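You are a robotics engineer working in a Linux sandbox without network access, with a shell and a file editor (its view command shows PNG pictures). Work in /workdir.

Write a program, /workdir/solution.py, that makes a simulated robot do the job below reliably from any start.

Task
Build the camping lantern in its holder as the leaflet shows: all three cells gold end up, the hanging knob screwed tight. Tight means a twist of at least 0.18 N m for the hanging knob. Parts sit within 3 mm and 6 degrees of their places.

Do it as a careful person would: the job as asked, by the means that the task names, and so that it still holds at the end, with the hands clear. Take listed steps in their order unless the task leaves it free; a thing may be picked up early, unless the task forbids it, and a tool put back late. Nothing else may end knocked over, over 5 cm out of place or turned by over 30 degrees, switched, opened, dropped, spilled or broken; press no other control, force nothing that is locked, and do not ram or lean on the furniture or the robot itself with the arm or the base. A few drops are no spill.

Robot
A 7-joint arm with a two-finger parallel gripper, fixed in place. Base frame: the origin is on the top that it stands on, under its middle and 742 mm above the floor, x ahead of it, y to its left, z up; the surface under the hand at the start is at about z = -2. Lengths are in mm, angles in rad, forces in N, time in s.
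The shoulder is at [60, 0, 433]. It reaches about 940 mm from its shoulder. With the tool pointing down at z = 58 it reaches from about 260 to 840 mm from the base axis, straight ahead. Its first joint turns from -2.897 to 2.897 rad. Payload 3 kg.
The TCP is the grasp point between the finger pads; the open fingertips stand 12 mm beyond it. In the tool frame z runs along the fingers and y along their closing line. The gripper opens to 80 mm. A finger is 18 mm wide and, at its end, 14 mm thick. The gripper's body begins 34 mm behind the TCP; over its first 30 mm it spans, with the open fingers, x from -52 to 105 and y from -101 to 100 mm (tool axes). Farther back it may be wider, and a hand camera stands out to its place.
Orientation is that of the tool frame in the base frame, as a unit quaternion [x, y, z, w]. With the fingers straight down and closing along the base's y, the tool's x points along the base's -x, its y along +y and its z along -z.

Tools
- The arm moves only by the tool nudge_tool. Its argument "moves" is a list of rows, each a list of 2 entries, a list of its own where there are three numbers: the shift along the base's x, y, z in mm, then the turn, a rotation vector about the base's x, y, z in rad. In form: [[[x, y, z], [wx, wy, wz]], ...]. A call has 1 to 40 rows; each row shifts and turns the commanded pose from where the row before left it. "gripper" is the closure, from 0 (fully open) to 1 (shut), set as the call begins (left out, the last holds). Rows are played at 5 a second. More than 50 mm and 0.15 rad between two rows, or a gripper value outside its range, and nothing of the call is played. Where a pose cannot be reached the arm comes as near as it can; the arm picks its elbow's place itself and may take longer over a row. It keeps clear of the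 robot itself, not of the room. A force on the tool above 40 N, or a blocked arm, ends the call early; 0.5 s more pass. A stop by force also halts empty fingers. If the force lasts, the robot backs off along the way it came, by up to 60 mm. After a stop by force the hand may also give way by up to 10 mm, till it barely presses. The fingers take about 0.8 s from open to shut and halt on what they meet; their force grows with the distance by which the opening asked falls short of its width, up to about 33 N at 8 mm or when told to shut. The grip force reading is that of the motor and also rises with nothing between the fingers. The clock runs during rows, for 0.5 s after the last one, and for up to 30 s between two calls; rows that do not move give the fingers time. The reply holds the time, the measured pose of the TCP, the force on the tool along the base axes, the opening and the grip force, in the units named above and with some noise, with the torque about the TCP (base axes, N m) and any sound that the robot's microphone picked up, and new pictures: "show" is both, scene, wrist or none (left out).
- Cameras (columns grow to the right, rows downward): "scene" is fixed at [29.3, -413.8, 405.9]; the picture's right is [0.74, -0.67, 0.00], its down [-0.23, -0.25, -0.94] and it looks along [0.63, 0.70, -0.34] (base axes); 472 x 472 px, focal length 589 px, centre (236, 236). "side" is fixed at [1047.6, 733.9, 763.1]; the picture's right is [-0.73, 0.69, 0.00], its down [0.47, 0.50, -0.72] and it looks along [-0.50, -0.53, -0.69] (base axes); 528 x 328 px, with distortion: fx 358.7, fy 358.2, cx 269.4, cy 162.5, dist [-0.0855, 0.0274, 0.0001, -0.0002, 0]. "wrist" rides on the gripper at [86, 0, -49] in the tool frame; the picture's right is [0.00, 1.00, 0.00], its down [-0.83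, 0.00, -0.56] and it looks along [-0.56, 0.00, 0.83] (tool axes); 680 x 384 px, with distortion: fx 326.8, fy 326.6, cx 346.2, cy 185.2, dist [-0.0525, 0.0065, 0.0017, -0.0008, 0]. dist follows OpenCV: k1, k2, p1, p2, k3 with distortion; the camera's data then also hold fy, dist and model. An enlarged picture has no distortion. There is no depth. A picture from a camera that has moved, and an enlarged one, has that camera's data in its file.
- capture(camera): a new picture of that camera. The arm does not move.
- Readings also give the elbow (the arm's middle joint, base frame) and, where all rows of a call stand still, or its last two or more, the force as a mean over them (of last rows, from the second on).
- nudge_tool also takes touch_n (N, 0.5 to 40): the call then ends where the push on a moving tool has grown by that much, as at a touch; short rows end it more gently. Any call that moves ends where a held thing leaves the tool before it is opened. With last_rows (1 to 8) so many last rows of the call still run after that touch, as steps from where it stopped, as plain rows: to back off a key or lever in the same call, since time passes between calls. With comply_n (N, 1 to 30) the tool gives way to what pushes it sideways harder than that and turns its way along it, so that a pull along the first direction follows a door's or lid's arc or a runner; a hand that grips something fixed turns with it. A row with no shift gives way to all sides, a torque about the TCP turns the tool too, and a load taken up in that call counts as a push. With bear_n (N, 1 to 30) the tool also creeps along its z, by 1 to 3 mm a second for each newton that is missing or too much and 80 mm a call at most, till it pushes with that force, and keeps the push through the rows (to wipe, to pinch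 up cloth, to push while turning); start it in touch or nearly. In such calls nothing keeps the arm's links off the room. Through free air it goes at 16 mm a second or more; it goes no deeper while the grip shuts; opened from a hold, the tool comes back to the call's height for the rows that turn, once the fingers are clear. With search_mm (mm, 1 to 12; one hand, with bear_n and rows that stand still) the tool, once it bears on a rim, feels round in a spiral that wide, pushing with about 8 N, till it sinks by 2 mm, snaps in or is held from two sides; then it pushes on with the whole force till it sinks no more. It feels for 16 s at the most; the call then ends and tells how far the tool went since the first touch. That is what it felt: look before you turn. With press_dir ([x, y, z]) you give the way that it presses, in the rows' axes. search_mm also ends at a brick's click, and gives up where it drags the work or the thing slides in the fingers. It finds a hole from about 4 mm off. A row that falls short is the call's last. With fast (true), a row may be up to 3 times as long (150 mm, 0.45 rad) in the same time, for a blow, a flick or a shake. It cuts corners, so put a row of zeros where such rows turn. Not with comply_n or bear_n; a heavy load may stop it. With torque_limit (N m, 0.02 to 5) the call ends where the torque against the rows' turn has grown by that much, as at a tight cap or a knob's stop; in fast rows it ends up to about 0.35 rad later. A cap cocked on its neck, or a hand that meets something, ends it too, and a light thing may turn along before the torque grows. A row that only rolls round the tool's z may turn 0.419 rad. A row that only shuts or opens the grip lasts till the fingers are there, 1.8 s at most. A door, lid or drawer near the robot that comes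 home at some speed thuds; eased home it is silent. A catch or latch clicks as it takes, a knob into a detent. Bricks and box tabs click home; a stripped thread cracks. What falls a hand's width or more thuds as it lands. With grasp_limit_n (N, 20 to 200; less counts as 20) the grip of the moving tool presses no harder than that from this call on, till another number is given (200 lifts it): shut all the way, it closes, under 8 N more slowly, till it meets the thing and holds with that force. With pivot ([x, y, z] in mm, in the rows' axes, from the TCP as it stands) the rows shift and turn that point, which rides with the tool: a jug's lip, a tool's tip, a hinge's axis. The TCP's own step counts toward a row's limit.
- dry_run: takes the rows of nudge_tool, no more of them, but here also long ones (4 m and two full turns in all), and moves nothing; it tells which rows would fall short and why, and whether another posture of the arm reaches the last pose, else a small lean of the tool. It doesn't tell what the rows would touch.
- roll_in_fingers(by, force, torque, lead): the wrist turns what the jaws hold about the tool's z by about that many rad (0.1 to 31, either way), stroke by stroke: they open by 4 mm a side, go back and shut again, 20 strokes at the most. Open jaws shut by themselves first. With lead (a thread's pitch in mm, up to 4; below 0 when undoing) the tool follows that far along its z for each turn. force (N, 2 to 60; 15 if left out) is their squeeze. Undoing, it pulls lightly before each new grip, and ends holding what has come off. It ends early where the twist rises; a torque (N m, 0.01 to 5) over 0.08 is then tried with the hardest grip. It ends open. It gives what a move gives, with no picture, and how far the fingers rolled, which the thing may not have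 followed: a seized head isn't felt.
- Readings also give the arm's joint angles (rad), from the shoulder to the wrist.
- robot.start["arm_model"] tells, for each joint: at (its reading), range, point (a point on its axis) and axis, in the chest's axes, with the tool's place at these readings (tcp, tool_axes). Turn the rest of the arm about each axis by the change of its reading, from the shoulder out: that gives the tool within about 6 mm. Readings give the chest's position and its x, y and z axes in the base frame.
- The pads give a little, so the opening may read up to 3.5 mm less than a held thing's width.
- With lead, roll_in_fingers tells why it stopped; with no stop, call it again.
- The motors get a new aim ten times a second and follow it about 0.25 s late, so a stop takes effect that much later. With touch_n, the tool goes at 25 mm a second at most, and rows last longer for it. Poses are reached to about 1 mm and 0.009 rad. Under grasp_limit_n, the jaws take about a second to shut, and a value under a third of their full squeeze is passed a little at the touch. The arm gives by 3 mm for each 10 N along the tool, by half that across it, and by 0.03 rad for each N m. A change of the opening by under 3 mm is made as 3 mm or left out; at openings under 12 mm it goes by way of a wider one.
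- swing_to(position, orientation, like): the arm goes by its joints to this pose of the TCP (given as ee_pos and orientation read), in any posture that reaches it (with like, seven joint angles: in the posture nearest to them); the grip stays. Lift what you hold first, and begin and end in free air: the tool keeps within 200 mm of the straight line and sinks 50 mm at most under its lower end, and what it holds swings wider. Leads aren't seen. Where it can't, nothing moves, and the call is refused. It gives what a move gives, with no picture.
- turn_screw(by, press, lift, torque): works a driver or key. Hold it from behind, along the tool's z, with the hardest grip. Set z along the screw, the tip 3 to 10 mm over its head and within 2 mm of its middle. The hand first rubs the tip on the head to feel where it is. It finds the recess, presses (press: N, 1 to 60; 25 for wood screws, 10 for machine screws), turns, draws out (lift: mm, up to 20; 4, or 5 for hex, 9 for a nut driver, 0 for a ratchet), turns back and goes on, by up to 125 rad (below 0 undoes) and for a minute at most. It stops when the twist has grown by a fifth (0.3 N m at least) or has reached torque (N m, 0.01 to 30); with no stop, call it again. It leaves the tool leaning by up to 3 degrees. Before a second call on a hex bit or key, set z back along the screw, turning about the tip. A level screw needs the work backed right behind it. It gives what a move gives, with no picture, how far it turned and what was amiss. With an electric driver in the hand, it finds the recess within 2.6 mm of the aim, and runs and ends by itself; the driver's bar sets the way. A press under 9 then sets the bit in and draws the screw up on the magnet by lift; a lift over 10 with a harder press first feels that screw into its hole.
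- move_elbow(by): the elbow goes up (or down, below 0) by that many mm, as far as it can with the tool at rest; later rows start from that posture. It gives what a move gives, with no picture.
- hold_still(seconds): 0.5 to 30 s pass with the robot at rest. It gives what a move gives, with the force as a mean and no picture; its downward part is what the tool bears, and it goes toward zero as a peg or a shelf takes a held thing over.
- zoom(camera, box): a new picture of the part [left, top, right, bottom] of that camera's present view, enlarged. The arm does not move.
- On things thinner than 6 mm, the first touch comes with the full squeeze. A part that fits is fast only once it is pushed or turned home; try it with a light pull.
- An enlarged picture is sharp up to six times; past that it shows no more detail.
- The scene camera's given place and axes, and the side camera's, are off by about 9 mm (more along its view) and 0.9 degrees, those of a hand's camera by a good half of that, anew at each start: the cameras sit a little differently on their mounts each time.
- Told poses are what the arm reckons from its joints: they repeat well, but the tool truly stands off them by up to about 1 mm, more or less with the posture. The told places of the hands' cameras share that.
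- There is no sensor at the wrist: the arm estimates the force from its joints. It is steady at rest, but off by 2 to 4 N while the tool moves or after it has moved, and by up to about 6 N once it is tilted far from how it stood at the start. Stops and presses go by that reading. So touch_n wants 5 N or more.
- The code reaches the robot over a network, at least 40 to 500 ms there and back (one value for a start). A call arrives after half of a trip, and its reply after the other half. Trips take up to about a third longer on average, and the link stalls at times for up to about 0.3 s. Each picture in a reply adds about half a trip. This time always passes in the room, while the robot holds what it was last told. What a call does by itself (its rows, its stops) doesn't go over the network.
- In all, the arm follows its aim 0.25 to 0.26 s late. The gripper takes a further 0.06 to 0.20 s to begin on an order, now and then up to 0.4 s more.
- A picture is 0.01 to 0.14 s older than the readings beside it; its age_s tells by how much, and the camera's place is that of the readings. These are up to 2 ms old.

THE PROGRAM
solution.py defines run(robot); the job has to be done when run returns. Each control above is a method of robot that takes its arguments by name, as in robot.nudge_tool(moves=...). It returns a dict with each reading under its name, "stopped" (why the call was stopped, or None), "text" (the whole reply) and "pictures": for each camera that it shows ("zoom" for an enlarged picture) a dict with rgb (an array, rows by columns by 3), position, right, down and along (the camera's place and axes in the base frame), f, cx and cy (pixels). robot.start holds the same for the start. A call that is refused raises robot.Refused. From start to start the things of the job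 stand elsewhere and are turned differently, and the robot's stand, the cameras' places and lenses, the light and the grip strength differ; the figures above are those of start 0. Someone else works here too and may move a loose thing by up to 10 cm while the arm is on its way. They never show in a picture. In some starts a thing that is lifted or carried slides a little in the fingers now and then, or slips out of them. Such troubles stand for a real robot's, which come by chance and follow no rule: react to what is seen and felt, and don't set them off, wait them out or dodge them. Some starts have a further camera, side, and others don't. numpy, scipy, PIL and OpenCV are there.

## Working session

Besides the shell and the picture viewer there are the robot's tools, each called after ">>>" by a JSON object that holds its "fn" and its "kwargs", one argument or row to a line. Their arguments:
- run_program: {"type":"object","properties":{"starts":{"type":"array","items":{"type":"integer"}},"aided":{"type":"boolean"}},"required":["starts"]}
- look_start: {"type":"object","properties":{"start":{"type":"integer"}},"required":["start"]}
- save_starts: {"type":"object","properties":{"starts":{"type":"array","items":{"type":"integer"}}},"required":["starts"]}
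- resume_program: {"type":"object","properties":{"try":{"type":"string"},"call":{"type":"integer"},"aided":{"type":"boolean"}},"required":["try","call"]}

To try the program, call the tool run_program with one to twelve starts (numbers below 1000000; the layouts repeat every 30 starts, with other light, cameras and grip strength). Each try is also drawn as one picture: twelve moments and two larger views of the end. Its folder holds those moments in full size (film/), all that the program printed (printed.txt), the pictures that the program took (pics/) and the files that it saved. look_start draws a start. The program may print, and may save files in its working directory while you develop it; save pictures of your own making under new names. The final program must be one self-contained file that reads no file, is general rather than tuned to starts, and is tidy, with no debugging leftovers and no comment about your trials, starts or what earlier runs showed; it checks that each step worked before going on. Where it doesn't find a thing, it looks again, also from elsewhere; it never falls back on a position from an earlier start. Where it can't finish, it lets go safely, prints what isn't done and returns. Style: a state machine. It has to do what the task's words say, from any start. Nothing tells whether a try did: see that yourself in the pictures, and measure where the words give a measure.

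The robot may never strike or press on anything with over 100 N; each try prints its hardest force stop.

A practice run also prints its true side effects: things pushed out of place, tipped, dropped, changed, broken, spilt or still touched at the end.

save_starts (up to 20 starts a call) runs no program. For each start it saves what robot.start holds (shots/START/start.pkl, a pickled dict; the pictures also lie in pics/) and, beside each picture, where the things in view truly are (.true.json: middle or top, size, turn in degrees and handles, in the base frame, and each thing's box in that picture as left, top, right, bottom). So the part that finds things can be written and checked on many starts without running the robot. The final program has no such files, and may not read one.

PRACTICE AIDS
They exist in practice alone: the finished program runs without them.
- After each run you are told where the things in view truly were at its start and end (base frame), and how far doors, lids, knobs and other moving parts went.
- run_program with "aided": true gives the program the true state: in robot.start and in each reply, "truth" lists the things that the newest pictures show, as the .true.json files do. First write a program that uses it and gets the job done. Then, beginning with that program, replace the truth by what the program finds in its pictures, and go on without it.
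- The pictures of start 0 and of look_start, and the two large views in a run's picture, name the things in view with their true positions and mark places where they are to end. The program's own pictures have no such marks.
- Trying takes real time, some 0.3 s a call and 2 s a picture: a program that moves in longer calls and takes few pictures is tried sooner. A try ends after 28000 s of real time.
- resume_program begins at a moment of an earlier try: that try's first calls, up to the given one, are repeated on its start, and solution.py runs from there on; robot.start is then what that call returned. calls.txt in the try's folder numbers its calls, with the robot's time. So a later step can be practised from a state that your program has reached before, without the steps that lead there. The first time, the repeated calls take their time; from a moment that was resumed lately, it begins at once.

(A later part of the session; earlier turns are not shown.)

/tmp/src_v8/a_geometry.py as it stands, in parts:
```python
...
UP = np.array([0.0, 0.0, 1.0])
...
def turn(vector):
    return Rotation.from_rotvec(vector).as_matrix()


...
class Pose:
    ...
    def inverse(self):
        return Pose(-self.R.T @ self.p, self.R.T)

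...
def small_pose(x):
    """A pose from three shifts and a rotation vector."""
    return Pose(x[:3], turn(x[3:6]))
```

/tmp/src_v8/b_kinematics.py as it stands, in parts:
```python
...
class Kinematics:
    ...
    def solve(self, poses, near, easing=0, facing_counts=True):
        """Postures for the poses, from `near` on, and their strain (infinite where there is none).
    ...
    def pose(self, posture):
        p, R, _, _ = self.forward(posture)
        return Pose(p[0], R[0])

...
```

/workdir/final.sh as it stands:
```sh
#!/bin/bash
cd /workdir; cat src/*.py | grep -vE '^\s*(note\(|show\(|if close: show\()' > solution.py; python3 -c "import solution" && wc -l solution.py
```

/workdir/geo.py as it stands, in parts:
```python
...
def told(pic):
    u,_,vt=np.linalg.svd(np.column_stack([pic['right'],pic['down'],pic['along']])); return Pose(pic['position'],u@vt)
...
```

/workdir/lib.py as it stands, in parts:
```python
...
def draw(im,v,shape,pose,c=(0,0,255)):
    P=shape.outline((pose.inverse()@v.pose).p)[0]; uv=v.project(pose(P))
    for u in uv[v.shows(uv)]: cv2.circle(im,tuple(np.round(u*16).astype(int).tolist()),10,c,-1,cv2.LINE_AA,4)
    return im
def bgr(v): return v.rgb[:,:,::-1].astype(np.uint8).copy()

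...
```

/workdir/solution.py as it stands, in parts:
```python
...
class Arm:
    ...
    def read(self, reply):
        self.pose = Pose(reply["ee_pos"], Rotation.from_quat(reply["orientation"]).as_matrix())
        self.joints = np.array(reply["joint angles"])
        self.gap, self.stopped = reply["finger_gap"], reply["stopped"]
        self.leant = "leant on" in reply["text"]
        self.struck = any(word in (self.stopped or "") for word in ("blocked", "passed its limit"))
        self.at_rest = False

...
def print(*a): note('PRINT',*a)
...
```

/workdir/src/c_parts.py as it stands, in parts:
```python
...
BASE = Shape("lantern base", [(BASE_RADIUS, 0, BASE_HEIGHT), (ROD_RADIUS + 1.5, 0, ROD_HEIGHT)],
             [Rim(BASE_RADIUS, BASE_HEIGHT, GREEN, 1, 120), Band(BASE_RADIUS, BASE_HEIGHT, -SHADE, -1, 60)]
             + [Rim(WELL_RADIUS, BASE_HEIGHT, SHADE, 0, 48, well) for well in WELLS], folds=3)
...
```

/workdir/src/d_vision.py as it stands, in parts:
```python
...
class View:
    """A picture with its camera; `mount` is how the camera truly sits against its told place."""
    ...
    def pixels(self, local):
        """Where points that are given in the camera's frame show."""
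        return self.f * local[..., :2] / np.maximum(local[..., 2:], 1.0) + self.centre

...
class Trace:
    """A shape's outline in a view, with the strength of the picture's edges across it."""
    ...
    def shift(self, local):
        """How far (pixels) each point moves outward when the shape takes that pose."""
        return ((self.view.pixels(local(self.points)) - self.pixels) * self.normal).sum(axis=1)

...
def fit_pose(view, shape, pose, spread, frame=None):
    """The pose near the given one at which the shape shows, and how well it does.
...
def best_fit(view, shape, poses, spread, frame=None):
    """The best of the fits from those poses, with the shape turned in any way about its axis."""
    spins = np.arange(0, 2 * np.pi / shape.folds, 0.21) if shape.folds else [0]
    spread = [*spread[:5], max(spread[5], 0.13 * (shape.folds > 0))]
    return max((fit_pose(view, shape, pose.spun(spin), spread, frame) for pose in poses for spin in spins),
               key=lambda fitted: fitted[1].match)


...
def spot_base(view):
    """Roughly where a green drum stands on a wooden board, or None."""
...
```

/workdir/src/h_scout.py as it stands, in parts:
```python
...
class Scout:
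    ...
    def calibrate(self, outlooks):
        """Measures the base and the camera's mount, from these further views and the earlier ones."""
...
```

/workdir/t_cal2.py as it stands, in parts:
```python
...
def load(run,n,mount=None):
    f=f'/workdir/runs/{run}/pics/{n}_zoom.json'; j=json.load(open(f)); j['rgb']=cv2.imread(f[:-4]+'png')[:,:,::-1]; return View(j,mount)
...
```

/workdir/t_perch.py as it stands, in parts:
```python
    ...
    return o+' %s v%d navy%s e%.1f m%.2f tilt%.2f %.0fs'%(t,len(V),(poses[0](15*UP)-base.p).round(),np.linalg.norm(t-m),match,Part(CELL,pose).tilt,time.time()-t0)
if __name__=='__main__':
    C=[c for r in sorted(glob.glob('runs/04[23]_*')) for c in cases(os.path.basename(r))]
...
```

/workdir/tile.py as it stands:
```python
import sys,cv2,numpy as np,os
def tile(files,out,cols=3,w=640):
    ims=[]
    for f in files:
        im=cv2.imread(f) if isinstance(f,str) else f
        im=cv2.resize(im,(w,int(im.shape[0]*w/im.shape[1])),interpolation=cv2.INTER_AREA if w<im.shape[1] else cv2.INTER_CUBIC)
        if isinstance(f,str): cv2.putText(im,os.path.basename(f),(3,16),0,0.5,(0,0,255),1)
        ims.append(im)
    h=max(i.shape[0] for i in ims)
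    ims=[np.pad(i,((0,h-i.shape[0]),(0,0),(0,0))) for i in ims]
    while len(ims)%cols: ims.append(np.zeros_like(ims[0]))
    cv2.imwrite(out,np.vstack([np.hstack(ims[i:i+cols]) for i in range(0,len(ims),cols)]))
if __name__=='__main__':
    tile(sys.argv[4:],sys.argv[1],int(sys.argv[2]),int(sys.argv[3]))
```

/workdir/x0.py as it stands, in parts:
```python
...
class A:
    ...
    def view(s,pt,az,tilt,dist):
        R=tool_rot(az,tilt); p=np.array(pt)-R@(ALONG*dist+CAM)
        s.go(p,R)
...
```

>>> {"fn": "run_program", "kwargs": {
  "starts": [25,4,20,8,14],
  "aided": true
}}

```text
start 25: the program ran to its end; ended at 899 s after 544 calls; force stops 0; side effects: none; picture: runs/044_start25/film.png
truly, at the start (base frame, mm): large cell middle [665.0, 34.0, 19.0], turned -72.0 degrees; large cell middle [320.0, 190.0, 19.0], turned 9.0 degrees; large cell middle [323.0, 84.0, 19.0], turned 125.0 degrees; lamp deck middle [542.0, 231.0, 39.0], turned -109.0 degrees; diffuser tube middle [635.0, 287.0, 27.0], turned 1.0 degrees; lantern globe middle [544.0, -81.0, 29.0], turned 166.0 degrees; lantern hood middle [798.0, 153.0, 4.0], turned -103.0 degrees; hanging knob middle [620.0, -42.0, 11.0], turned 90.0 degrees; lantern leaflet middle [434.0, 462.0, 126.0], turned 3.0 degrees; lantern base middle [451.0, 113.0, 87.0], turned 3.0 degrees
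truly, at the end (base frame, mm): large cell middle [432.0, 123.0, 39.0], turned 59.0 degrees; large cell middle [469.0, 124.0, 39.0], turned -12.0 degrees; large cell middle [451.0, 92.0, 39.0], turned 153.0 degrees; lamp deck middle [542.0, 231.0, 39.0], turned -109.0 degrees; diffuser tube middle [635.0, 287.0, 27.0], turned 1.0 degrees; lantern globe middle [544.0, -81.0, 29.0], turned 166.0 degrees; lantern hood middle [798.0, 153.0, 4.0], turned -103.0 degrees; hanging knob middle [620.0, -42.0, 11.0], turned 90.0 degrees; lantern base middle [451.0, 113.0, 87.0], turned 3.0 degrees; lantern leaflet middle [434.0, 462.0, 126.0], turned 3.0 degrees

start 4: the program ran to its end; ended at 787 s after 429 calls; force stops 0; side effects: none; picture: runs/044_start4/film.png
truly, at the start (base frame, mm): large cell middle [452.0, 15.0, 21.0], turned -114.0 degrees; large cell middle [358.0, 24.0, 21.0], turned -145.0 degrees; large cell middle [333.0, 216.0, 21.0], turned -24.0 degrees; lamp deck middle [228.0, 178.0, 41.0], turned 71.0 degrees; diffuser tube middle [340.0, 330.0, 29.0], turned 123.0 degrees; lantern globe middle [652.0, 195.0, 31.0], turned -125.0 degrees; lantern hood middle [849.0, 217.0, 6.0], turned 91.0 degrees; hanging knob middle [584.0, 57.0, 13.0], turned -128.0 degrees; lantern base middle [506.0, 192.0, 89.0], turned -2.0 degrees
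truly, at the end (base frame, mm): large cell middle [489.0, 204.0, 41.0], turned -70.0 degrees; large cell middle [505.0, 170.0, 41.0], turned -137.0 degrees; large cell middle [525.0, 201.0, 41.0], turned -82.0 degrees; lamp deck middle [228.0, 178.0, 41.0], turned 71.0 degrees; diffuser tube middle [340.0, 330.0, 29.0], turned 123.0 degrees; lantern globe middle [652.0, 195.0, 31.0], turned -125.0 degrees; lantern hood middle [849.0, 217.0, 6.0], turned 91.0 degrees; hanging knob middle [584.0, 57.0, 13.0], turned -128.0 degrees; lantern base middle [506.0, 192.0, 89.0], turned -2.0 degrees; lantern leaflet middle [480.0, 504.0, 129.0], turned 2.0 degrees

start 20: the program ran to its end; ended at 599 s after 404 calls; force stops 0; side effects: none; picture: runs/044_start20/film.png
truly, at the start (base frame, mm): large cell middle [384.0, 236.0, 23.0], turned -59.0 degrees; large cell middle [748.0, 362.0, 23.0], turned -63.0 degrees; large cell middle [728.0, 201.0, 23.0], turned -123.0 degrees; lamp deck middle [564.0, 374.0, 43.0], turned 25.0 degrees; diffuser tube middle [335.0, 48.0, 31.0], turned -144.0 degrees; lantern globe middle [412.0, 109.0, 33.0], turned -66.0 degrees; lantern hood middle [660.0, 111.0, 8.0], turned -171.0 degrees; hanging knob middle [241.0, 140.0, 15.0], turned 113.0 degrees
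truly, at the end (base frame, mm): large cell middle [577.0, 218.0, 43.0], turned -161.0 degrees; large cell middle [594.0, 249.0, 43.0], turned -130.0 degrees; large cell middle [614.0, 218.0, 43.0], turned -2.0 degrees; lamp deck middle [557.0, 377.0, 43.0], turned 24.0 degrees; diffuser tube middle [335.0, 48.0, 31.0], turned -144.0 degrees; lantern globe middle [412.0, 109.0, 33.0], turned -66.0 degrees; lantern hood middle [660.0, 111.0, 8.0], turned -171.0 degrees; hanging knob middle [241.0, 140.0, 15.0], turned 113.0 degrees; lantern base middle [595.0, 229.0, 91.0], turned -179.0 degrees; lantern leaflet middle [608.0, -95.0, 131.0], turned -175.0 degrees

start 8: the program ran to its end; ended at 836 s after 513 calls; force stops 0; side effects: none; picture: runs/044_start8/film.png
truly, at the start (base frame, mm): large cell middle [251.0, 625.0, 19.0], turned 18.0 degrees; large cell middle [512.0, 550.0, 19.0], turned 131.0 degrees; large cell middle [470.0, 403.0, 19.0], turned -174.0 degrees; lamp deck middle [305.0, 742.0, 39.0], turned 150.0 degrees; diffuser tube middle [195.0, 611.0, 28.0], turned -144.0 degrees; lantern globe middle [354.0, 318.0, 29.0], turned -154.0 degrees; lantern hood middle [209.0, 372.0, 4.0], turned -66.0 degrees; hanging knob middle [173.0, 538.0, 11.0], turned -70.0 degrees; lantern base middle [328.0, 463.0, 88.0], turned -142.0 degrees
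truly, at the end (base frame, mm): large cell middle [314.0, 479.0, 39.0], turned 111.0 degrees; large cell middle [320.0, 443.0, 39.0], turned 17.0 degrees; large cell middle [348.0, 467.0, 39.0], turned -28.0 degrees; lamp deck middle [305.0, 742.0, 39.0], turned 150.0 degrees; diffuser tube middle [195.0, 611.0, 28.0], turned -144.0 degrees; lantern globe middle [354.0, 318.0, 29.0], turned -154.0 degrees; lantern hood middle [209.0, 372.0, 4.0], turned -66.0 degrees; hanging knob middle [173.0, 538.0, 11.0], turned -70.0 degrees; lantern base middle [328.0, 463.0, 88.0], turned -141.0 degrees; lantern leaflet middle [614.0, 280.0, 127.0], turned -152.0 degrees

start 14: the program ran to its end; ended at 576 s after 367 calls; force stops 0; side effects: none; picture: runs/044_start14/film.png
truly, at the start (base frame, mm): large cell middle [415.0, 598.0, 23.0], turned 61.0 degrees; large cell middle [539.0, 685.0, 23.0], turned 164.0 degrees; large cell middle [496.0, 444.0, 23.0], turned 177.0 degrees; lamp deck middle [590.0, 574.0, 43.0], turned -3.0 degrees; diffuser tube middle [363.0, 687.0, 31.0], turned -32.0 degrees; lantern globe middle [153.0, 435.0, 33.0], turned -159.0 degrees; lantern hood middle [217.0, 296.0, 8.0], turned -23.0 degrees; hanging knob middle [62.0, 528.0, 15.0], turned 29.0 degrees; lantern leaflet middle [600.0, 277.0, 130.0], turned -148.0 degrees
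truly, at the end (base frame, mm): large cell middle [331.0, 474.0, 43.0], turned -8.0 degrees; large cell middle [359.0, 497.0, 43.0], turned 140.0 degrees; large cell middle [324.0, 511.0, 43.0], turned 56.0 degrees; lamp deck middle [590.0, 574.0, 43.0], turned -3.0 degrees; diffuser tube middle [363.0, 687.0, 31.0], turned -32.0 degrees; lantern globe middle [153.0, 435.0, 33.0], turned -159.0 degrees; lantern hood middle [217.0, 296.0, 8.0], turned -23.0 degrees; hanging knob middle [62.0, 528.0, 15.0], turned 29.0 degrees; lantern base middle [338.0, 494.0, 91.0], turned -140.0 degrees; lantern leaflet middle [600.0, 277.0, 130.0], turned -148.0 degrees
```

```bash
cd /workdir; rm -rf /tmp/src_v9; cp -r src /tmp/src_v9; ./final.sh; cp solution.py /tmp/final_v3.py; awk 'length>120' solution.py; grep -nE "note\(|show\(|pickle|truth|open\(" solution.py; python3 -m pyflakes solution.py 2>&1 | head; python3 - <<'E'
import ast,re,collections
s=open('/workdir/solution.py').read(); t=ast.parse(s); c=collections.Counter(re.findall(r'\w+',s))
print([n.name for n in ast.walk(t) if isinstance(n,(ast.FunctionDef,ast.ClassDef)) and c[n.name]<2],[n.id for n in ast.walk(t) if isinstance(n,ast.Name) and c[n.id]<2 and isinstance(n.ctx,ast.Store)])
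E
grep -n "def scan_base" -A14 solution.py; grep -n "    def survey(" -A22 solution.py
```

```text
1760 solution.py
python3.13: No module named pyflakes
['__post_init__', '__call__', '__matmul__'] []
1401:    def scan_base(self):
1402-        """Looks, from three sides, for a missing cell on the base or on its holder."""
1403-        bench, top, views = self.bench, self.bench.base(BASE_HEIGHT * UP), []
1404-        known = [hull for part in bench.loose for hull in part.hulls()]
1405-        for azimuths in AZIMUTHS.reshape(3, -1):
1406-            if bench.missing(CELL) and self.look_at(top, 270, azimuths[2:-2], (0.6, 0.4)):
1407-                views.append(self.arm.picture(top + 110 * heading(AZIMUTHS)))
1408-        poses = spot_perched([view.behind(known) for view in views], bench.base.p)
1409-        if poses:
1410-            pose, match = stereo_fit(views, CELL, poses, ANY_REST)
1411-            if match > 0.5 and bench.is_perched(Part(CELL, pose)):
1412-                bench.loose.append(Part(CELL, pose))
1413-
1414-    def around(self, aims):
1415-        base = self.bench.base.p
1542:    def survey(self):
1543-        """Looks for the missing parts: on the lantern, where the hand was, round the holder, and farther off."""
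1544-        bench, scout = self.bench, self.scout
1545-        here = [bench.under(self.arm.pose.p)] if self.part else []
1546-        rounds = [(here + scout.around(NEAR_AIMS + FAR_AIMS), [spot_standing, spot_lying, spot_upturned])]
1547-        self.arm.set_gap(FULL_GAP)
1548-        if self.part:
1549-            scout.scan_base()
1550-        else:
1551-            rounds.insert(0, (scout.around(NEAR_AIMS), [spot_standing]))
1552-        for places, spot in rounds:
1553-            for view in scout.survey_views(places):
1554-                scout.scan(view, spot)
1555-                if not any(map(bench.missing, ORDER)):
1556-                    return self.choose
1557-        if any(part.kind is self.due for part in bench.loose):
1558-            return self.choose
1559-        raise Trouble(f"no {self.due.name} is to be seen", weight=6)
1560-
1561-    def choose(self):
1562-        """Chooses the part to take: the one that is due, unless another stands in the way of that."""
1563-        bench, kind = self.bench, self.due
1564-        grips = {part: bench.plan_grip(part) for part in bench.loose if part.kind is kind}
```

>>> {"fn": "run_program", "kwargs": {
  "starts": [120,121,122,123,124,125,126,127,128,129,130,131]
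}}

```text
start 120: the program ran to its end; ended at 654 s after 338 calls; force stops 0; side effects: none; picture: runs/045_start120/film.png
truly, at the start (base frame, mm): large cell middle [377.0, 231.0, 15.0], turned -133.0 degrees; large cell middle [693.0, 408.0, 15.0], turned -146.0 degrees; large cell middle [786.0, 293.0, 15.0], turned 38.0 degrees; lamp deck middle [819.0, 400.0, 35.0], turned -56.0 degrees; diffuser tube middle [586.0, 15.0, 24.0], turned -30.0 degrees; lantern globe middle [710.0, 133.0, 25.0], turned 167.0 degrees; lantern hood middle [462.0, -50.0, 0.0], turned 159.0 degrees; hanging knob middle [325.0, 154.0, 7.0], turned -39.0 degrees; lantern base middle [602.0, 216.0, 84.0], turned -140.0 degrees
truly, at the end (base frame, mm): large cell middle [589.0, 233.0, 35.0], turned -17.0 degrees; large cell middle [595.0, 197.0, 35.0], turned -30.0 degrees; large cell middle [623.0, 219.0, 35.0], turned 131.0 degrees; lamp deck middle [603.0, 216.0, 89.0], turned 169.0 degrees; diffuser tube middle [603.0, 216.0, 100.0], turned -15.0 degrees; lantern globe middle [603.0, 216.0, 101.0], turned -177.0 degrees; lantern hood middle [602.0, 216.0, 146.0], turned -170.0 degrees; hanging knob middle [602.0, 216.0, 173.0], turned -104.0 degrees; lantern base middle [602.0, 216.0, 84.0], turned -141.0 degrees
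The lantern is built.

start 121: the program ran to its end; ended at 1028 s after 485 calls; force stops 0; side effects: none; picture: runs/045_start121/film.png
truly, at the start (base frame, mm): large cell middle [632.0, 253.0, 20.0], turned -58.0 degrees; large cell middle [622.0, 53.0, 20.0], turned -33.0 degrees; large cell middle [675.0, 43.0, 20.0], turned -165.0 degrees; lamp deck middle [820.0, 171.0, 40.0], turned 81.0 degrees; diffuser tube middle [552.0, 48.0, 28.0], turned -33.0 degrees; lantern globe middle [495.0, 266.0, 30.0], turned -128.0 degrees; lantern hood middle [230.0, 268.0, 5.0], turned -18.0 degrees; hanging knob middle [382.0, 235.0, 12.0], turned -47.0 degrees; lantern leaflet middle [467.0, -156.0, 127.0], turned 169.0 degrees; lantern base middle [529.0, 135.0, 88.0], turned 179.0 degrees
truly, at the end (base frame, mm): large cell middle [510.0, 126.0, 40.0], turned 173.0 degrees; large cell middle [546.0, 124.0, 40.0], turned 162.0 degrees; large cell middle [529.0, 156.0, 40.0], turned -10.0 degrees; lamp deck middle [529.0, 135.0, 94.0], turned 80.0 degrees; diffuser tube middle [529.0, 135.0, 104.0], turned -30.0 degrees; lantern globe middle [529.0, 136.0, 106.0], turned -143.0 degrees; lantern hood middle [528.0, 136.0, 151.0], turned -64.0 degrees; hanging knob middle [529.0, 135.0, 178.0], turned -113.0 degrees; lantern base middle [529.0, 135.0, 88.0], turned 178.0 degrees; lantern leaflet middle [467.0, -156.0, 127.0], turned 169.0 degrees
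grip: the cell is no longer where it was
grip: the way up ended early (stopped in row 6: the held thing left the tool; the commanded pose is now the measured one)
The lantern is built.

start 122: the program ran to its end; ended at 741 s after 330 calls; force stops 0; side effects: none; picture: runs/045_start122/film.png
truly, at the start (base frame, mm): large cell middle [621.0, 344.0, 24.0], turned 60.0 degrees; large cell middle [767.0, 289.0, 24.0], turned 22.0 degrees; large cell middle [636.0, 286.0, 24.0], turned -148.0 degrees; lamp deck middle [703.0, 477.0, 44.0], turned 46.0 degrees; diffuser tube middle [583.0, 404.0, 33.0], turned -18.0 degrees; lantern globe middle [496.0, 150.0, 34.0], turned 127.0 degrees; lantern hood middle [310.0, 208.0, 9.0], turned 161.0 degrees; hanging knob middle [337.0, 382.0, 16.0], turned 170.0 degrees; lantern base middle [461.0, 298.0, 93.0], turned -175.0 degrees
truly, at the end (base frame, mm): large cell middle [480.0, 290.0, 44.0], turned 72.0 degrees; large cell middle [445.0, 285.0, 44.0], turned -9.0 degrees; large cell middle [459.0, 318.0, 44.0], turned -13.0 degrees; lamp deck middle [461.0, 298.0, 98.0], turned 63.0 degrees; diffuser tube middle [461.0, 298.0, 108.0], turned -21.0 degrees; lantern globe middle [461.0, 299.0, 110.0], turned 143.0 degrees; lantern hood middle [460.0, 298.0, 155.0], turned 159.0 degrees; hanging knob middle [461.0, 298.0, 182.0], turned 123.0 degrees; lantern base middle [461.0, 298.0, 93.0], turned -174.0 degrees; lantern leaflet middle [584.0, -10.0, 132.0], turned -173.0 degrees
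The lantern is built.

start 123: the program ran to its end; ended at 896 s after 431 calls; force stops 0; side effects: none; picture: runs/045_start123/film.png
truly, at the start (base frame, mm): large cell middle [544.0, 86.0, 22.0], turned -95.0 degrees; large cell middle [337.0, 177.0, 22.0], turned -60.0 degrees; large cell middle [443.0, 272.0, 22.0], turned -149.0 degrees; lamp deck middle [343.0, 449.0, 42.0], turned 85.0 degrees; diffuser tube middle [653.0, 56.0, 30.0], turned -111.0 degrees; lantern globe middle [345.0, 297.0, 32.0], turned 58.0 degrees; lantern hood middle [717.0, 317.0, 7.0], turned 110.0 degrees; hanging knob middle [808.0, 81.0, 14.0], turned -104.0 degrees; lantern base middle [557.0, 225.0, 90.0], turned -2.0 degrees; lantern leaflet middle [644.0, 497.0, 129.0], turned -3.0 degrees
truly, at the end (base frame, mm): large cell middle [539.0, 237.0, 42.0], turned 163.0 degrees; large cell middle [576.0, 235.0, 42.0], turned 176.0 degrees; large cell middle [556.0, 204.0, 42.0], turned 156.0 degrees; lamp deck middle [558.0, 226.0, 96.0], turned 57.0 degrees; diffuser tube middle [557.0, 226.0, 106.0], turned -89.0 degrees; lantern globe middle [558.0, 226.0, 108.0], turned 27.0 degrees; lantern hood middle [557.0, 225.0, 153.0], turned 116.0 degrees; hanging knob middle [557.0, 225.0, 180.0], turned -122.0 degrees; lantern base middle [557.0, 225.0, 90.0], turned -2.0 degrees; lantern leaflet middle [644.0, 497.0, 129.0], turned -3.0 degrees
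grip: the way up ended early (stopped in row 7: the held thing left the tool; the commanded pose is now the measured one)
The lantern is built.

start 124: the program ran to its end; ended at 833 s after 381 calls; force stops 0; side effects: none; picture: runs/045_start124/film.png
truly, at the start (base frame, mm): large cell middle [452.0, 15.0, 23.0], turned -114.0 degrees; large cell middle [358.0, 24.0, 23.0], turned -145.0 degrees; large cell middle [333.0, 216.0, 23.0], turned -24.0 degrees; lamp deck middle [228.0, 178.0, 43.0], turned 71.0 degrees; diffuser tube middle [340.0, 330.0, 31.0], turned 123.0 degrees; lantern globe middle [652.0, 195.0, 33.0], turned -125.0 degrees; lantern hood middle [849.0, 217.0, 8.0], turned 91.0 degrees; hanging knob middle [584.0, 57.0, 15.0], turned -128.0 degrees; lantern base middle [506.0, 192.0, 91.0], turned -2.0 degrees
truly, at the end (base frame, mm): large cell middle [487.0, 202.0, 43.0], turned 37.0 degrees; large cell middle [505.0, 170.0, 43.0], turned 155.0 degrees; large cell middle [523.0, 202.0, 43.0], turned -56.0 degrees; lamp deck middle [505.0, 191.0, 97.0], turned -78.0 degrees; diffuser tube middle [504.0, 191.0, 107.0], turned 95.0 degrees; lantern globe middle [506.0, 191.0, 108.0], turned -123.0 degrees; lantern hood middle [505.0, 191.0, 153.0], turned -131.0 degrees; hanging knob middle [506.0, 191.0, 180.0], turned -179.0 degrees; lantern base middle [505.0, 191.0, 91.0], turned -2.0 degrees; lantern leaflet middle [480.0, 504.0, 130.0], turned 2.0 degrees
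The lantern is built.

start 125: the program ran to its end; ended at 676 s after 353 calls; force stops 0; side effects: none; picture: runs/045_start125/film.png
truly, at the start (base frame, mm): large cell middle [610.0, -145.0, 23.0], turned -52.0 degrees; large cell middle [521.0, -362.0, 23.0], turned 85.0 degrees; large cell middle [640.0, -310.0, 23.0], turned -125.0 degrees; lamp deck middle [713.0, -431.0, 43.0], turned -102.0 degrees; diffuser tube middle [619.0, 23.0, 31.0], turned -147.0 degrees; lantern globe middle [421.0, 109.0, 33.0], turned 1.0 degrees; lantern hood middle [439.0, -307.0, 8.0], turned 136.0 degrees; hanging knob middle [419.0, -19.0, 15.0], turned 86.0 degrees; lantern base middle [526.0, -209.0, 91.0], turned 137.0 degrees
truly, at the end (base frame, mm): large cell middle [505.0, -204.0, 43.0], turned 135.0 degrees; large cell middle [540.0, -194.0, 43.0], turned 117.0 degrees; large cell middle [532.0, -230.0, 43.0], turned -64.0 degrees; lamp deck middle [526.0, -209.0, 97.0], turned -88.0 degrees; diffuser tube middle [526.0, -209.0, 107.0], turned -178.0 degrees; lantern globe middle [526.0, -208.0, 108.0], turned -12.0 degrees; lantern hood middle [526.0, -209.0, 153.0], turned 150.0 degrees; hanging knob middle [526.0, -209.0, 180.0], turned 65.0 degrees; lantern base middle [526.0, -209.0, 91.0], turned 136.0 degrees
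carry: a swing ended early (the held thing left the tool; the commanded pose is now the measured one)
The lantern is built.

start 126: the program ran to its end; ended at 702 s after 340 calls; force stops 0; side effects: none; picture: runs/045_start126/film.png
truly, at the start (base frame, mm): large cell middle [601.0, 166.0, 18.0], turned -54.0 degrees; large cell middle [250.0, -1.0, 18.0], turned 79.0 degrees; large cell middle [369.0, 245.0, 18.0], turned 131.0 degrees; lamp deck middle [546.0, 69.0, 38.0], turned 7.0 degrees; diffuser tube middle [397.0, 334.0, 27.0], turned 7.0 degrees; lantern globe middle [630.0, 363.0, 28.0], turned -48.0 degrees; lantern hood middle [681.0, 481.0, 3.0], turned 53.0 degrees; hanging knob middle [537.0, 425.0, 10.0], turned 136.0 degrees; lantern leaflet middle [236.0, 453.0, 126.0], turned 52.0 degrees; lantern base middle [484.0, 291.0, 87.0], turned 50.0 degrees
truly, at the end (base frame, mm): large cell middle [464.0, 284.0, 38.0], turned 109.0 degrees; large cell middle [487.0, 312.0, 38.0], turned 125.0 degrees; large cell middle [500.0, 277.0, 38.0], turned -178.0 degrees; lamp deck middle [484.0, 291.0, 92.0], turned 39.0 degrees; diffuser tube middle [484.0, 291.0, 103.0], turned -7.0 degrees; lantern globe middle [484.0, 291.0, 104.0], turned -47.0 degrees; lantern hood middle [485.0, 291.0, 149.0], turned 84.0 degrees; hanging knob middle [484.0, 291.0, 176.0], turned 132.0 degrees; lantern base middle [484.0, 291.0, 87.0], turned 51.0 degrees
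The lantern is built.

start 127: the program ran to its end; ended at 778 s after 344 calls; force stops 0; side effects: none; picture: runs/045_start127/film.png
truly, at the start (base frame, mm): large cell middle [291.0, 423.0, 18.0], turned 90.0 degrees; large cell middle [-11.0, 305.0, 18.0], turned -92.0 degrees; large cell middle [69.0, 435.0, 18.0], turned 107.0 degrees; lamp deck middle [-108.0, 414.0, 39.0], turned -82.0 degrees; diffuser tube middle [376.0, 629.0, 27.0], turned -158.0 degrees; lantern globe middle [281.0, 619.0, 28.0], turned -162.0 degrees; lantern hood middle [163.0, 667.0, 3.0], turned -170.0 degrees; hanging knob middle [376.0, 539.0, 10.0], turned -164.0 degrees; lantern base middle [198.0, 515.0, 87.0], turned 41.0 degrees; lantern leaflet middle [-76.0, 690.0, 126.0], turned 40.0 degrees
truly, at the end (base frame, mm): large cell middle [177.0, 511.0, 38.0], turned -129.0 degrees; large cell middle [212.0, 499.0, 38.0], turned 174.0 degrees; large cell middle [206.0, 535.0, 38.0], turned 64.0 degrees; lamp deck middle [199.0, 515.0, 93.0], turned -157.0 degrees; diffuser tube middle [198.0, 515.0, 103.0], turned -143.0 degrees; lantern globe middle [199.0, 515.0, 104.0], turned -162.0 degrees; lantern hood middle [198.0, 515.0, 149.0], turned -170.0 degrees; hanging knob middle [198.0, 515.0, 176.0], turned 161.0 degrees; lantern base middle [198.0, 515.0, 87.0], turned 41.0 degrees; lantern leaflet middle [-76.0, 690.0, 126.0], turned 40.0 degrees
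The lantern is built.

start 128: the program ran to its end; ended at 750 s after 329 calls; force stops 0; side effects: none; picture: runs/045_start128/film.png
truly, at the start (base frame, mm): large cell middle [251.0, 625.0, 23.0], turned 18.0 degrees; large cell middle [512.0, 550.0, 23.0], turned 131.0 degrees; large cell middle [470.0, 403.0, 23.0], turned -174.0 degrees; lamp deck middle [305.0, 742.0, 44.0], turned 150.0 degrees; diffuser tube middle [195.0, 611.0, 32.0], turned -144.0 degrees; lantern globe middle [354.0, 318.0, 33.0], turned -154.0 degrees; lantern hood middle [209.0, 372.0, 8.0], turned -66.0 degrees; hanging knob middle [173.0, 538.0, 15.0], turned -70.0 degrees; lantern leaflet middle [614.0, 280.0, 131.0], turned -152.0 degrees; lantern base middle [328.0, 463.0, 92.0], turned -142.0 degrees
truly, at the end (base frame, mm): large cell middle [349.0, 466.0, 43.0], turned 42.0 degrees; large cell middle [320.0, 444.0, 43.0], turned 57.0 degrees; large cell middle [315.0, 479.0, 43.0], turned -135.0 degrees; lamp deck middle [329.0, 463.0, 98.0], turned 135.0 degrees; diffuser tube middle [329.0, 463.0, 108.0], turned -159.0 degrees; lantern globe middle [329.0, 464.0, 109.0], turned -138.0 degrees; lantern hood middle [327.0, 463.0, 154.0], turned -80.0 degrees; hanging knob middle [328.0, 463.0, 181.0], turned -125.0 degrees; lantern base middle [328.0, 463.0, 92.0], turned -141.0 degrees
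find_leaflet: the views of the base do not agree
The lantern is built.

start 129: the program ran to its end; ended at 836 s after 414 calls; force stops 1, the hardest at 40 N; side effects: none; picture: runs/045_start129/film.png
truly, at the start (base frame, mm): large cell middle [80.0, 612.0, 19.0], turned 117.0 degrees; large cell middle [134.0, 807.0, 19.0], turned -54.0 degrees; large cell middle [124.0, 655.0, 19.0], turned 108.0 degrees; lamp deck middle [194.0, 727.0, 40.0], turned 12.0 degrees; diffuser tube middle [326.0, 446.0, 28.0], turned -133.0 degrees; lantern globe middle [115.0, 351.0, 29.0], turned -163.0 degrees; lantern hood middle [243.0, 321.0, 4.0], turned 74.0 degrees; hanging knob middle [49.0, 555.0, 11.0], turned 163.0 degrees; lantern base middle [192.0, 536.0, 88.0], turned -85.0 degrees; lantern leaflet middle [514.0, 531.0, 127.0], turned -85.0 degrees
truly, at the end (base frame, mm): large cell middle [171.0, 534.0, 39.0], turned -171.0 degrees; large cell middle [200.0, 554.0, 39.0], turned 162.0 degrees; large cell middle [204.0, 519.0, 39.0], turned 40.0 degrees; lamp deck middle [193.0, 536.0, 94.0], turned 29.0 degrees; diffuser tube middle [193.0, 536.0, 104.0], turned -113.0 degrees; lantern globe middle [193.0, 535.0, 105.0], turned -162.0 degrees; lantern hood middle [193.0, 536.0, 150.0], turned 90.0 degrees; hanging knob middle [192.0, 536.0, 177.0], turned 115.0 degrees; lantern base middle [192.0, 536.0, 88.0], turned -84.0 degrees; lantern leaflet middle [514.0, 531.0, 127.0], turned -85.0 degrees
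grip: the cell is no longer where it was
The lantern is built.

start 130: the program ran to its end; ended at 783 s after 389 calls; force stops 0; side effects: none; picture: runs/045_start130/film.png
truly, at the start (base frame, mm): large cell middle [560.0, 193.0, 20.0], turned -12.0 degrees; large cell middle [155.0, 192.0, 20.0], turned 41.0 degrees; large cell middle [491.0, 394.0, 20.0], turned -29.0 degrees; lamp deck middle [269.0, 191.0, 40.0], turned 153.0 degrees; diffuser tube middle [691.0, 126.0, 29.0], turned -89.0 degrees; lantern globe middle [477.0, 151.0, 30.0], turned 132.0 degrees; lantern hood middle [593.0, 514.0, 5.0], turned -44.0 degrees; hanging knob middle [721.0, 322.0, 12.0], turned -177.0 degrees; lantern base middle [466.0, 276.0, 89.0], turned 41.0 degrees
truly, at the end (base frame, mm): large cell middle [445.0, 271.0, 40.0], turned 167.0 degrees; large cell middle [480.0, 259.0, 40.0], turned -21.0 degrees; large cell middle [472.0, 295.0, 40.0], turned 4.0 degrees; lamp deck middle [465.0, 275.0, 94.0], turned -88.0 degrees; diffuser tube middle [465.0, 276.0, 104.0], turned -60.0 degrees; lantern globe middle [465.0, 275.0, 106.0], turned 148.0 degrees; lantern hood middle [466.0, 275.0, 151.0], turned -60.0 degrees; hanging knob middle [466.0, 275.0, 178.0], turned 154.0 degrees; lantern base middle [466.0, 275.0, 89.0], turned 41.0 degrees
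grip: the cell is no longer where it was
The lantern is built.

start 131: the program ran to its end; ended at 1025 s after 499 calls; force stops 0; side effects: none; picture: runs/045_start131/film.png
truly, at the start (base frame, mm): large cell middle [578.0, 273.0, 20.0], turned 98.0 degrees; large cell middle [285.0, 193.0, 20.0], turned 10.0 degrees; large cell middle [246.0, 346.0, 20.0], turned 111.0 degrees; lamp deck middle [150.0, 397.0, 40.0], turned -90.0 degrees; diffuser tube middle [308.0, 310.0, 28.0], turned 94.0 degrees; lantern globe middle [575.0, 86.0, 30.0], turned -43.0 degrees; lantern hood middle [773.0, 319.0, 5.0], turned 159.0 degrees; hanging knob middle [490.0, 404.0, 12.0], turned 164.0 degrees; lantern leaflet middle [387.0, 591.0, 127.0], turned -9.0 degrees
truly, at the end (base frame, mm): large cell middle [465.0, 283.0, 40.0], turned 153.0 degrees; large cell middle [429.0, 283.0, 40.0], turned 166.0 degrees; large cell middle [448.0, 252.0, 40.0], turned -19.0 degrees; lamp deck middle [447.0, 271.0, 94.0], turned -138.0 degrees; diffuser tube middle [447.0, 271.0, 104.0], turned 78.0 degrees; lantern globe middle [447.0, 271.0, 106.0], turned -15.0 degrees; lantern hood middle [447.0, 272.0, 151.0], turned 37.0 degrees; hanging knob middle [447.0, 272.0, 178.0], turned 125.0 degrees; lantern base middle [447.0, 272.0, 88.0], turned -1.0 degrees; lantern leaflet middle [387.0, 591.0, 127.0], turned -9.0 degrees
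grip: the way up ended early (stopped in row 5: the held thing left the tool; the commanded pose is now the measured one)
carry: a swing ended early (the held thing left the tool; the commanded pose is now the measured one)
The lantern is built.
```

```bash
cd /workdir; head -3 runs/045_start129/calls.txt | cut -c1-200; grep -n -iE "limit|force|stop|bear" runs/045_start129/calls.txt | cut -c1-260 | head; cat > t_cal3.py <<'E'
from lib import *
run=sys.argv[1]; V=[]
for f in sorted(glob.glob(f'runs/{run}/pics/*_zoom.json'))[:13]:
    j=json.load(open(f)); j['rgb']=cv2.imread(f[:-4]+'png')[:,:,::-1]; V.append(View(j))
place=spot_base(V[0]); base,fit=best_fit(V[1],BASE,[Pose(place)],[16,16,20,0,0,0]); S=[(V[1],base)]; print(fit.match); mount=None
Z=[v for v in V[2:] if v.f/v.rgb.shape[1]>.6]; ims=[]
for group in (Z[:5],Z[5:8]):
    for v in group:
        if mount: v.pose=v.told@mount
        seen,fit=fit_pose(v,BASE,base,[16,16,16,0,0,.13]); print('%.2f %.2f'%(fit.match,fit.seen),seen.p,'f%.0f'%v.f)
        if fit.match>.5: S.append((v,seen))
    mount,b,fit=calibrate(*zip(*S)); print('CAL',fit.match,b.p,fit.x)
for v,_ in S:
    w=copy(v); w.pose=v.told@mount; ims.append(draw(bgr(w),w,BASE,b))
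tile(ims,'/tmp/o.jpg',3,440)
E
python3 t_cal3.py 045_start128; grep -h "^CAL" runs/03[67]_*/log.txt | awk -F']' '{print $3}' | awk '{print $1}' | sort -n | head -12 | tr '\n' ' '
```

```text
1 1.6 s swing_to
2 3.8 s swing_to
3 4.9 s hold_still
0.9768339768339769
0.98 1.00 [316.34 465.45  16.12] f911
0.99 1.00 [318.18 450.81  11.25] f1458
0.99 1.00 [323.39 455.99  18.3 ] f844
0.96 1.00 [334.01 457.64  17.7 ] f910
0.98 1.00 [336.81 472.69  13.4 ] f1291
CAL 0.8705712219812003 [328.28 461.97  -0.39] [ -1.9    2.33  19.3   -0.01   0.01  -0.03  -8.53 -10.72 -13.79   0.03]
0.98 1.00 [327.45 462.61   0.17] f1454
0.99 1.00 [326.8  464.07   0.38] f1454
0.98 1.00 [326.58 463.38  -0.24] f1454
CAL 0.6277939747327502 [327.81 462.17   0.33] [ 0.9   0.44 19.27 -0.01 -0.   -0.02  1.23 -1.21  0.56 -0.01]
[ [ [191.86 [191.87 [197.45 [197.5 [240.03 [240.09 [243.37 [243.42 [255.97 [256.06 
```

View /tmp/o.jpg

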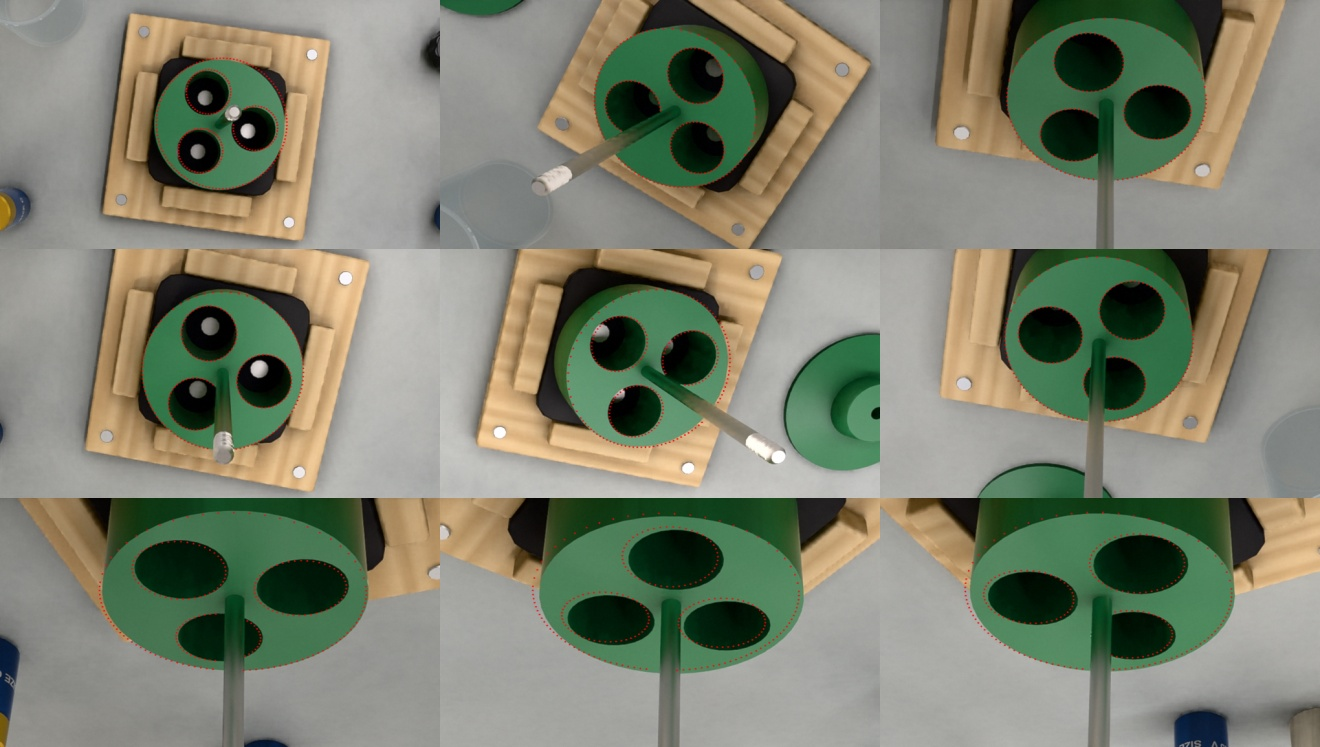

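```bash
cd /workdir; grep -h "^CAL" runs/0[234]*/log.txt | sort -u | awk '{print $NF, $0}' | sort -n | cut -c1-110 | head -14; cat >> t_cal3.py <<'E'
from scipy.optimize import least_squares
traces=[Trace(v,BASE,v.pose.inverse()@s,1.0) for v,s in S]
def res(x,ff):
    B=Pose(b.p+x[6:9],turn(x[9]*UP)@b.R); out=[]
    for t in traces:
        L=((t.view.told@small_pose(x)).inverse()@B)(t.points); L[:,:2]*=1+ff*x[10]
        out.append((t.view.pixels(L)-t.pixels)/t.scale)
    return out
for ff in (0,1):
    r=least_squares(lambda x:np.vstack(res(x,ff)).ravel(),np.zeros(11),x_scale=[5,5,5,.01,.01,.01,5,5,5,.01,.01]); print(r.x[:3],r.x[3:6]*1000,b.p+r.x[6:9],r.x[10]); print(np.array([q.mean(axis=0) for q in res(r.x,ff)]).T)
E
python3 t_cal3.py 045_start128 | tail -6;  python3 t_cal3.py 045_start127 | tail -7
```

```text
0.73 CAL [ 5.54 -2.79  9.69] [ 4.13 -7.2   2.87] [583.2  183.8    0.76] 0.73
0.84 CAL [0.14 0.96 8.73] [-5.61 -5.64 10.39] [114.73 536.    -4.66] 0.84
0.84 CAL [0.57 1.46 8.89] [-3.56 -6.86 13.04] [114.52 535.96  -4.86] 0.84
0.85 CAL [0.41 1.2  9.13] [-4.61 -6.24 11.29] [114.59 536.12  -5.02] 0.85
0.86 CAL [0.47 1.27 9.17] [-4.24 -6.6  12.74] [114.56 536.    -5.08] 0.86
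0.87 CAL [-0.14  1.31  8.43] [-4.49 -4.85 12.74] [114.57 535.98  -4.37] 0.87
0.87 CAL [-0.3   2.28 -5.33] [-2.84  8.35 10.43] [156.36 540.7   -7.85] 0.87
0.87 CAL [-3.72 -0.28 -1.52] [-1.64  9.34 -4.77] [495.18 124.92  -7.4 ] 0.87
0.88 CAL [-2.74 -0.38 -1.29] [-1.57  6.15 -2.61] [495.08 124.93  -7.42] 0.88
0.89 CAL [ 0.94  3.98 -6.29] [ 0.22 -4.35  0.99] [338.44 493.15  -5.84] 0.89
0.89 CAL [ 1.88 -3.76  9.68] [ 2.73  3.74 -0.36] [582.75 183.15  -0.77] 0.89
0.89 CAL [-0.47  0.9   8.83] [-5.76 -3.73 10.84] [114.66 536.08  -4.78] 0.89
0.89 CAL [-0.59  1.03  8.64] [-5.45 -3.66 12.51] [114.62 535.99  -4.53] 0.89
0.9 CAL [ 1.67 -3.78 -4.16] [-0.14  1.14  3.12] [569.53 131.2   -6.38] 0.9
[-3.42  1.06 18.29] [-10.38  12.49 -21.09] [327.79 462.18   0.4 ] 0.0
[[ 0.87  0.44 -0.68  0.86  0.52 -0.42 -0.13 -1.12 -0.56]
 [-0.54  0.29  0.3   0.02  0.41  0.22  0.37 -0.8  -0.23]]
[-3.29  0.94 23.31] [-11.02  12.27 -21.  ] [327.79 462.2    0.44] -0.017100036767638254
[[ 0.84  0.43 -0.65  0.87  0.52 -0.42 -0.12 -1.12 -0.56]
 [-0.53  0.27  0.31  0.02  0.39  0.22  0.36 -0.79 -0.22]]
CAL 0.9704886308659894 [198.78 514.79  -6.49] [ 3.21  3.58 -2.06  0.   -0.01 -0.01  0.46 -0.26  0.46  0.  ]
[ 3.12  3.52 -1.94] [ 0.69 -4.92 -6.09] [198.78 514.82  -6.45] 0.0
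[[ 0.1   0.09 -0.12  0.23  0.03 -0.   -0.29 -0.08 -0.  ]
 [ 0.07  0.06 -0.06 -0.13  0.06 -0.12 -0.   -0.05  0.17]]
[ 3.14  3.52 -2.37] [ 0.68 -4.96 -6.08] [198.78 514.82  -6.46] 0.001470819209300886
[[ 0.1   0.1  -0.11  0.23  0.03 -0.   -0.3  -0.08 -0.  ]
 [ 0.07  0.06 -0.06 -0.13  0.06 -0.12 -0.   -0.05  0.17]]
```

```bash
cd /workdir; cat > t_cal4.py <<'E'
from lib import *
from multiprocessing import Pool
def ls(views,bases):
    spread = np.array([5, 5, 5, 0.01, 0.01, 0.01, 10, 10, 10, 0.1])
    base=lambda x: Pose(bases[-1].p + x[6:9], turn(x[9] * UP) @ bases[-1].R)
    place=lambda x,view: (view.told @ small_pose(x)).inverse() @ base(x)
    traces = [Trace(view, BASE, view.pose.inverse() @ seen, 1.0) for view, seen in zip(views, bases)]
    x = np.zeros(len(spread))
    for _ in range(3):
        slopes = np.vstack([t.slopes(place, x, spread) for t in traces])
        miss = np.concatenate([t.shift(place(x, t.view)) for t in traces])
        x = x - spread * np.linalg.solve(slopes.T @ slopes + 30 * np.eye(len(x)), slopes.T @ miss + 30 * x / spread)
    return x,base(x),max(np.abs(t.shift(place(x,t.view))).mean()/t.scale for t in traces)
def one(run):
  try:
    V=[]
    for f in sorted(glob.glob(f'{run}/pics/*_zoom.json'))[:13]:
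        j=json.load(open(f)); j['rgb']=cv2.imread(f[:-4]+'png')[:,:,::-1]; V.append(View(j))
    place=spot_base(V[0]); base,fit=best_fit(V[1],BASE,[Pose(place)],[16,16,20,0,0,0]); S=[(V[1],base)]; mount=None; o=run[5:]
    Z=[v for v in V[2:] if v.f/v.rgb.shape[1]>.6]; far=0
    for group in (Z[:5],Z[5:8]):
        for v in group:
            if mount: v.pose=v.told@mount
            seen,fit=fit_pose(v,BASE,base,[16,16,16,0,0,.13])
            if fit.match>.5: S.append((v,seen)); far=max(far,np.abs(seen.p-base.p).max())
        mount,b,fit=calibrate(*zip(*S)); x,b2,w=ls(*zip(*S)); tip=np.array([0,44,90])
        o+=' | n%d m%.2f w%.2f dbase%.2f dtip%.2f'%(len(S),fit.match,w,np.linalg.norm(b.p-b2.p),np.linalg.norm(mount(tip)-small_pose(x)(tip)))
    return fit.match,o+' far%.0f first%.0f z%.0f'%(far,np.abs(base.p-place).max(),x[2])
  except Exception as e: return 2,run+repr(e)
if __name__=='__main__':
    O=sorted(Pool(os.cpu_count()).map(one,[r for p in ('032','033','036','037','038','045') for r in glob.glob(f'runs/{p}_*')]))
    for m,o in O[:12]+O[12::6]: print(o)
E
python3 t_cal4.py
```

```text
045_start128 | n6 m0.87 w0.53 dbase0.82 dtip1.88 | n9 m0.63 w0.93 dbase0.37 dtip3.34 far21 first20 z18
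036_start94 | n6 m0.89 w0.46 dbase0.15 dtip0.43 | n9 m0.73 w0.61 dbase0.52 dtip1.73 far11 first9 z9
045_start123 | n6 m0.98 w0.20 dbase0.01 dtip0.18 | n9 m0.84 w0.36 dbase0.43 dtip0.69 far11 first4 z-1
038_start117 | n6 m0.99 w0.17 dbase0.01 dtip0.14 | n9 m0.88 w0.37 dbase0.31 dtip0.79 far10 first4 z4
037_start104 | n6 m0.98 w0.11 dbase0.01 dtip0.07 | n9 m0.89 w0.31 dbase0.30 dtip0.40 far6 first11 z-6
033_start83 | n6 m0.99 w0.11 dbase0.09 dtip0.17 | n9 m0.90 w0.34 dbase0.38 dtip0.97 far11 first7 z-1
045_start131 | n6 m0.98 w0.27 dbase0.05 dtip0.18 | n9 m0.90 w0.48 dbase0.13 dtip0.45 far9 first1 z5
037_start102 | n6 m0.91 w0.32 dbase0.18 dtip0.54 | n9 m0.90 w0.29 dbase0.18 dtip0.35 far9 first10 z-4
036_start88 | n6 m0.97 w0.27 dbase0.23 dtip0.45 | n9 m0.90 w0.40 dbase0.33 dtip0.18 far4 first5 z-4
033_start73 | n6 m0.98 w0.16 dbase0.06 dtip0.20 | n9 m0.92 w0.24 dbase0.30 dtip0.38 far10 first8 z8
037_start98 | n6 m0.98 w0.10 dbase0.08 dtip0.17 | n9 m0.93 w0.25 dbase0.27 dtip0.36 far9 first3 z4
037_start103 | n6 m0.98 w0.12 dbase0.09 dtip0.12 | n9 m0.93 w0.26 dbase0.24 dtip0.26 far10 first13 z-10
036_start84 | n6 m0.98 w0.19 dbase0.11 dtip0.19 | n9 m0.93 w0.24 dbase0.21 dtip0.44 far8 first7 z5
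036_start90 | n6 m0.98 w0.18 dbase0.07 dtip0.17 | n9 m0.94 w0.25 dbase0.10 dtip0.37 far8 first4 z-1
032_start66 | n6 m0.97 w0.33 dbase0.10 dtip0.25 | n9 m0.96 w0.43 dbase0.02 dtip0.29 far6 first3 z4
036_start85 | n6 m0.98 w0.17 dbase0.02 dtip0.29 | n8 m0.97 w0.21 dbase0.10 dtip0.22 far9 first7 z-7
036_start92 | n6 m0.97 w0.25 dbase0.04 dtip0.11 | n9 m0.97 w0.21 dbase0.13 dtip0.31 far6 first2 z0
037_start100 | n6 m0.98 w0.13 dbase0.08 dtip0.16 | n9 m0.98 w0.23 dbase0.10 dtip0.12 far13 first19 z-11
032_start69 | n6 m0.98 w0.11 dbase0.01 dtip0.02 | n9 m0.98 w0.22 dbase0.07 dtip0.25 far4 first6 z3
038_start115 | n6 m0.98 w0.11 dbase0.04 dtip0.19 | n8 m0.98 w0.09 dbase0.03 dtip0.12 far5 first2 z4
033_start74 | n6 m0.98 w0.08 dbase0.03 dtip0.04 | n9 m0.98 w0.17 dbase0.12 dtip0.06 far12 first3 z0
045_start121 | n6 m0.99 w0.08 dbase0.10 dtip0.16 | n9 m0.99 w0.09 dbase0.03 dtip0.10 far14 first7 z-2
```

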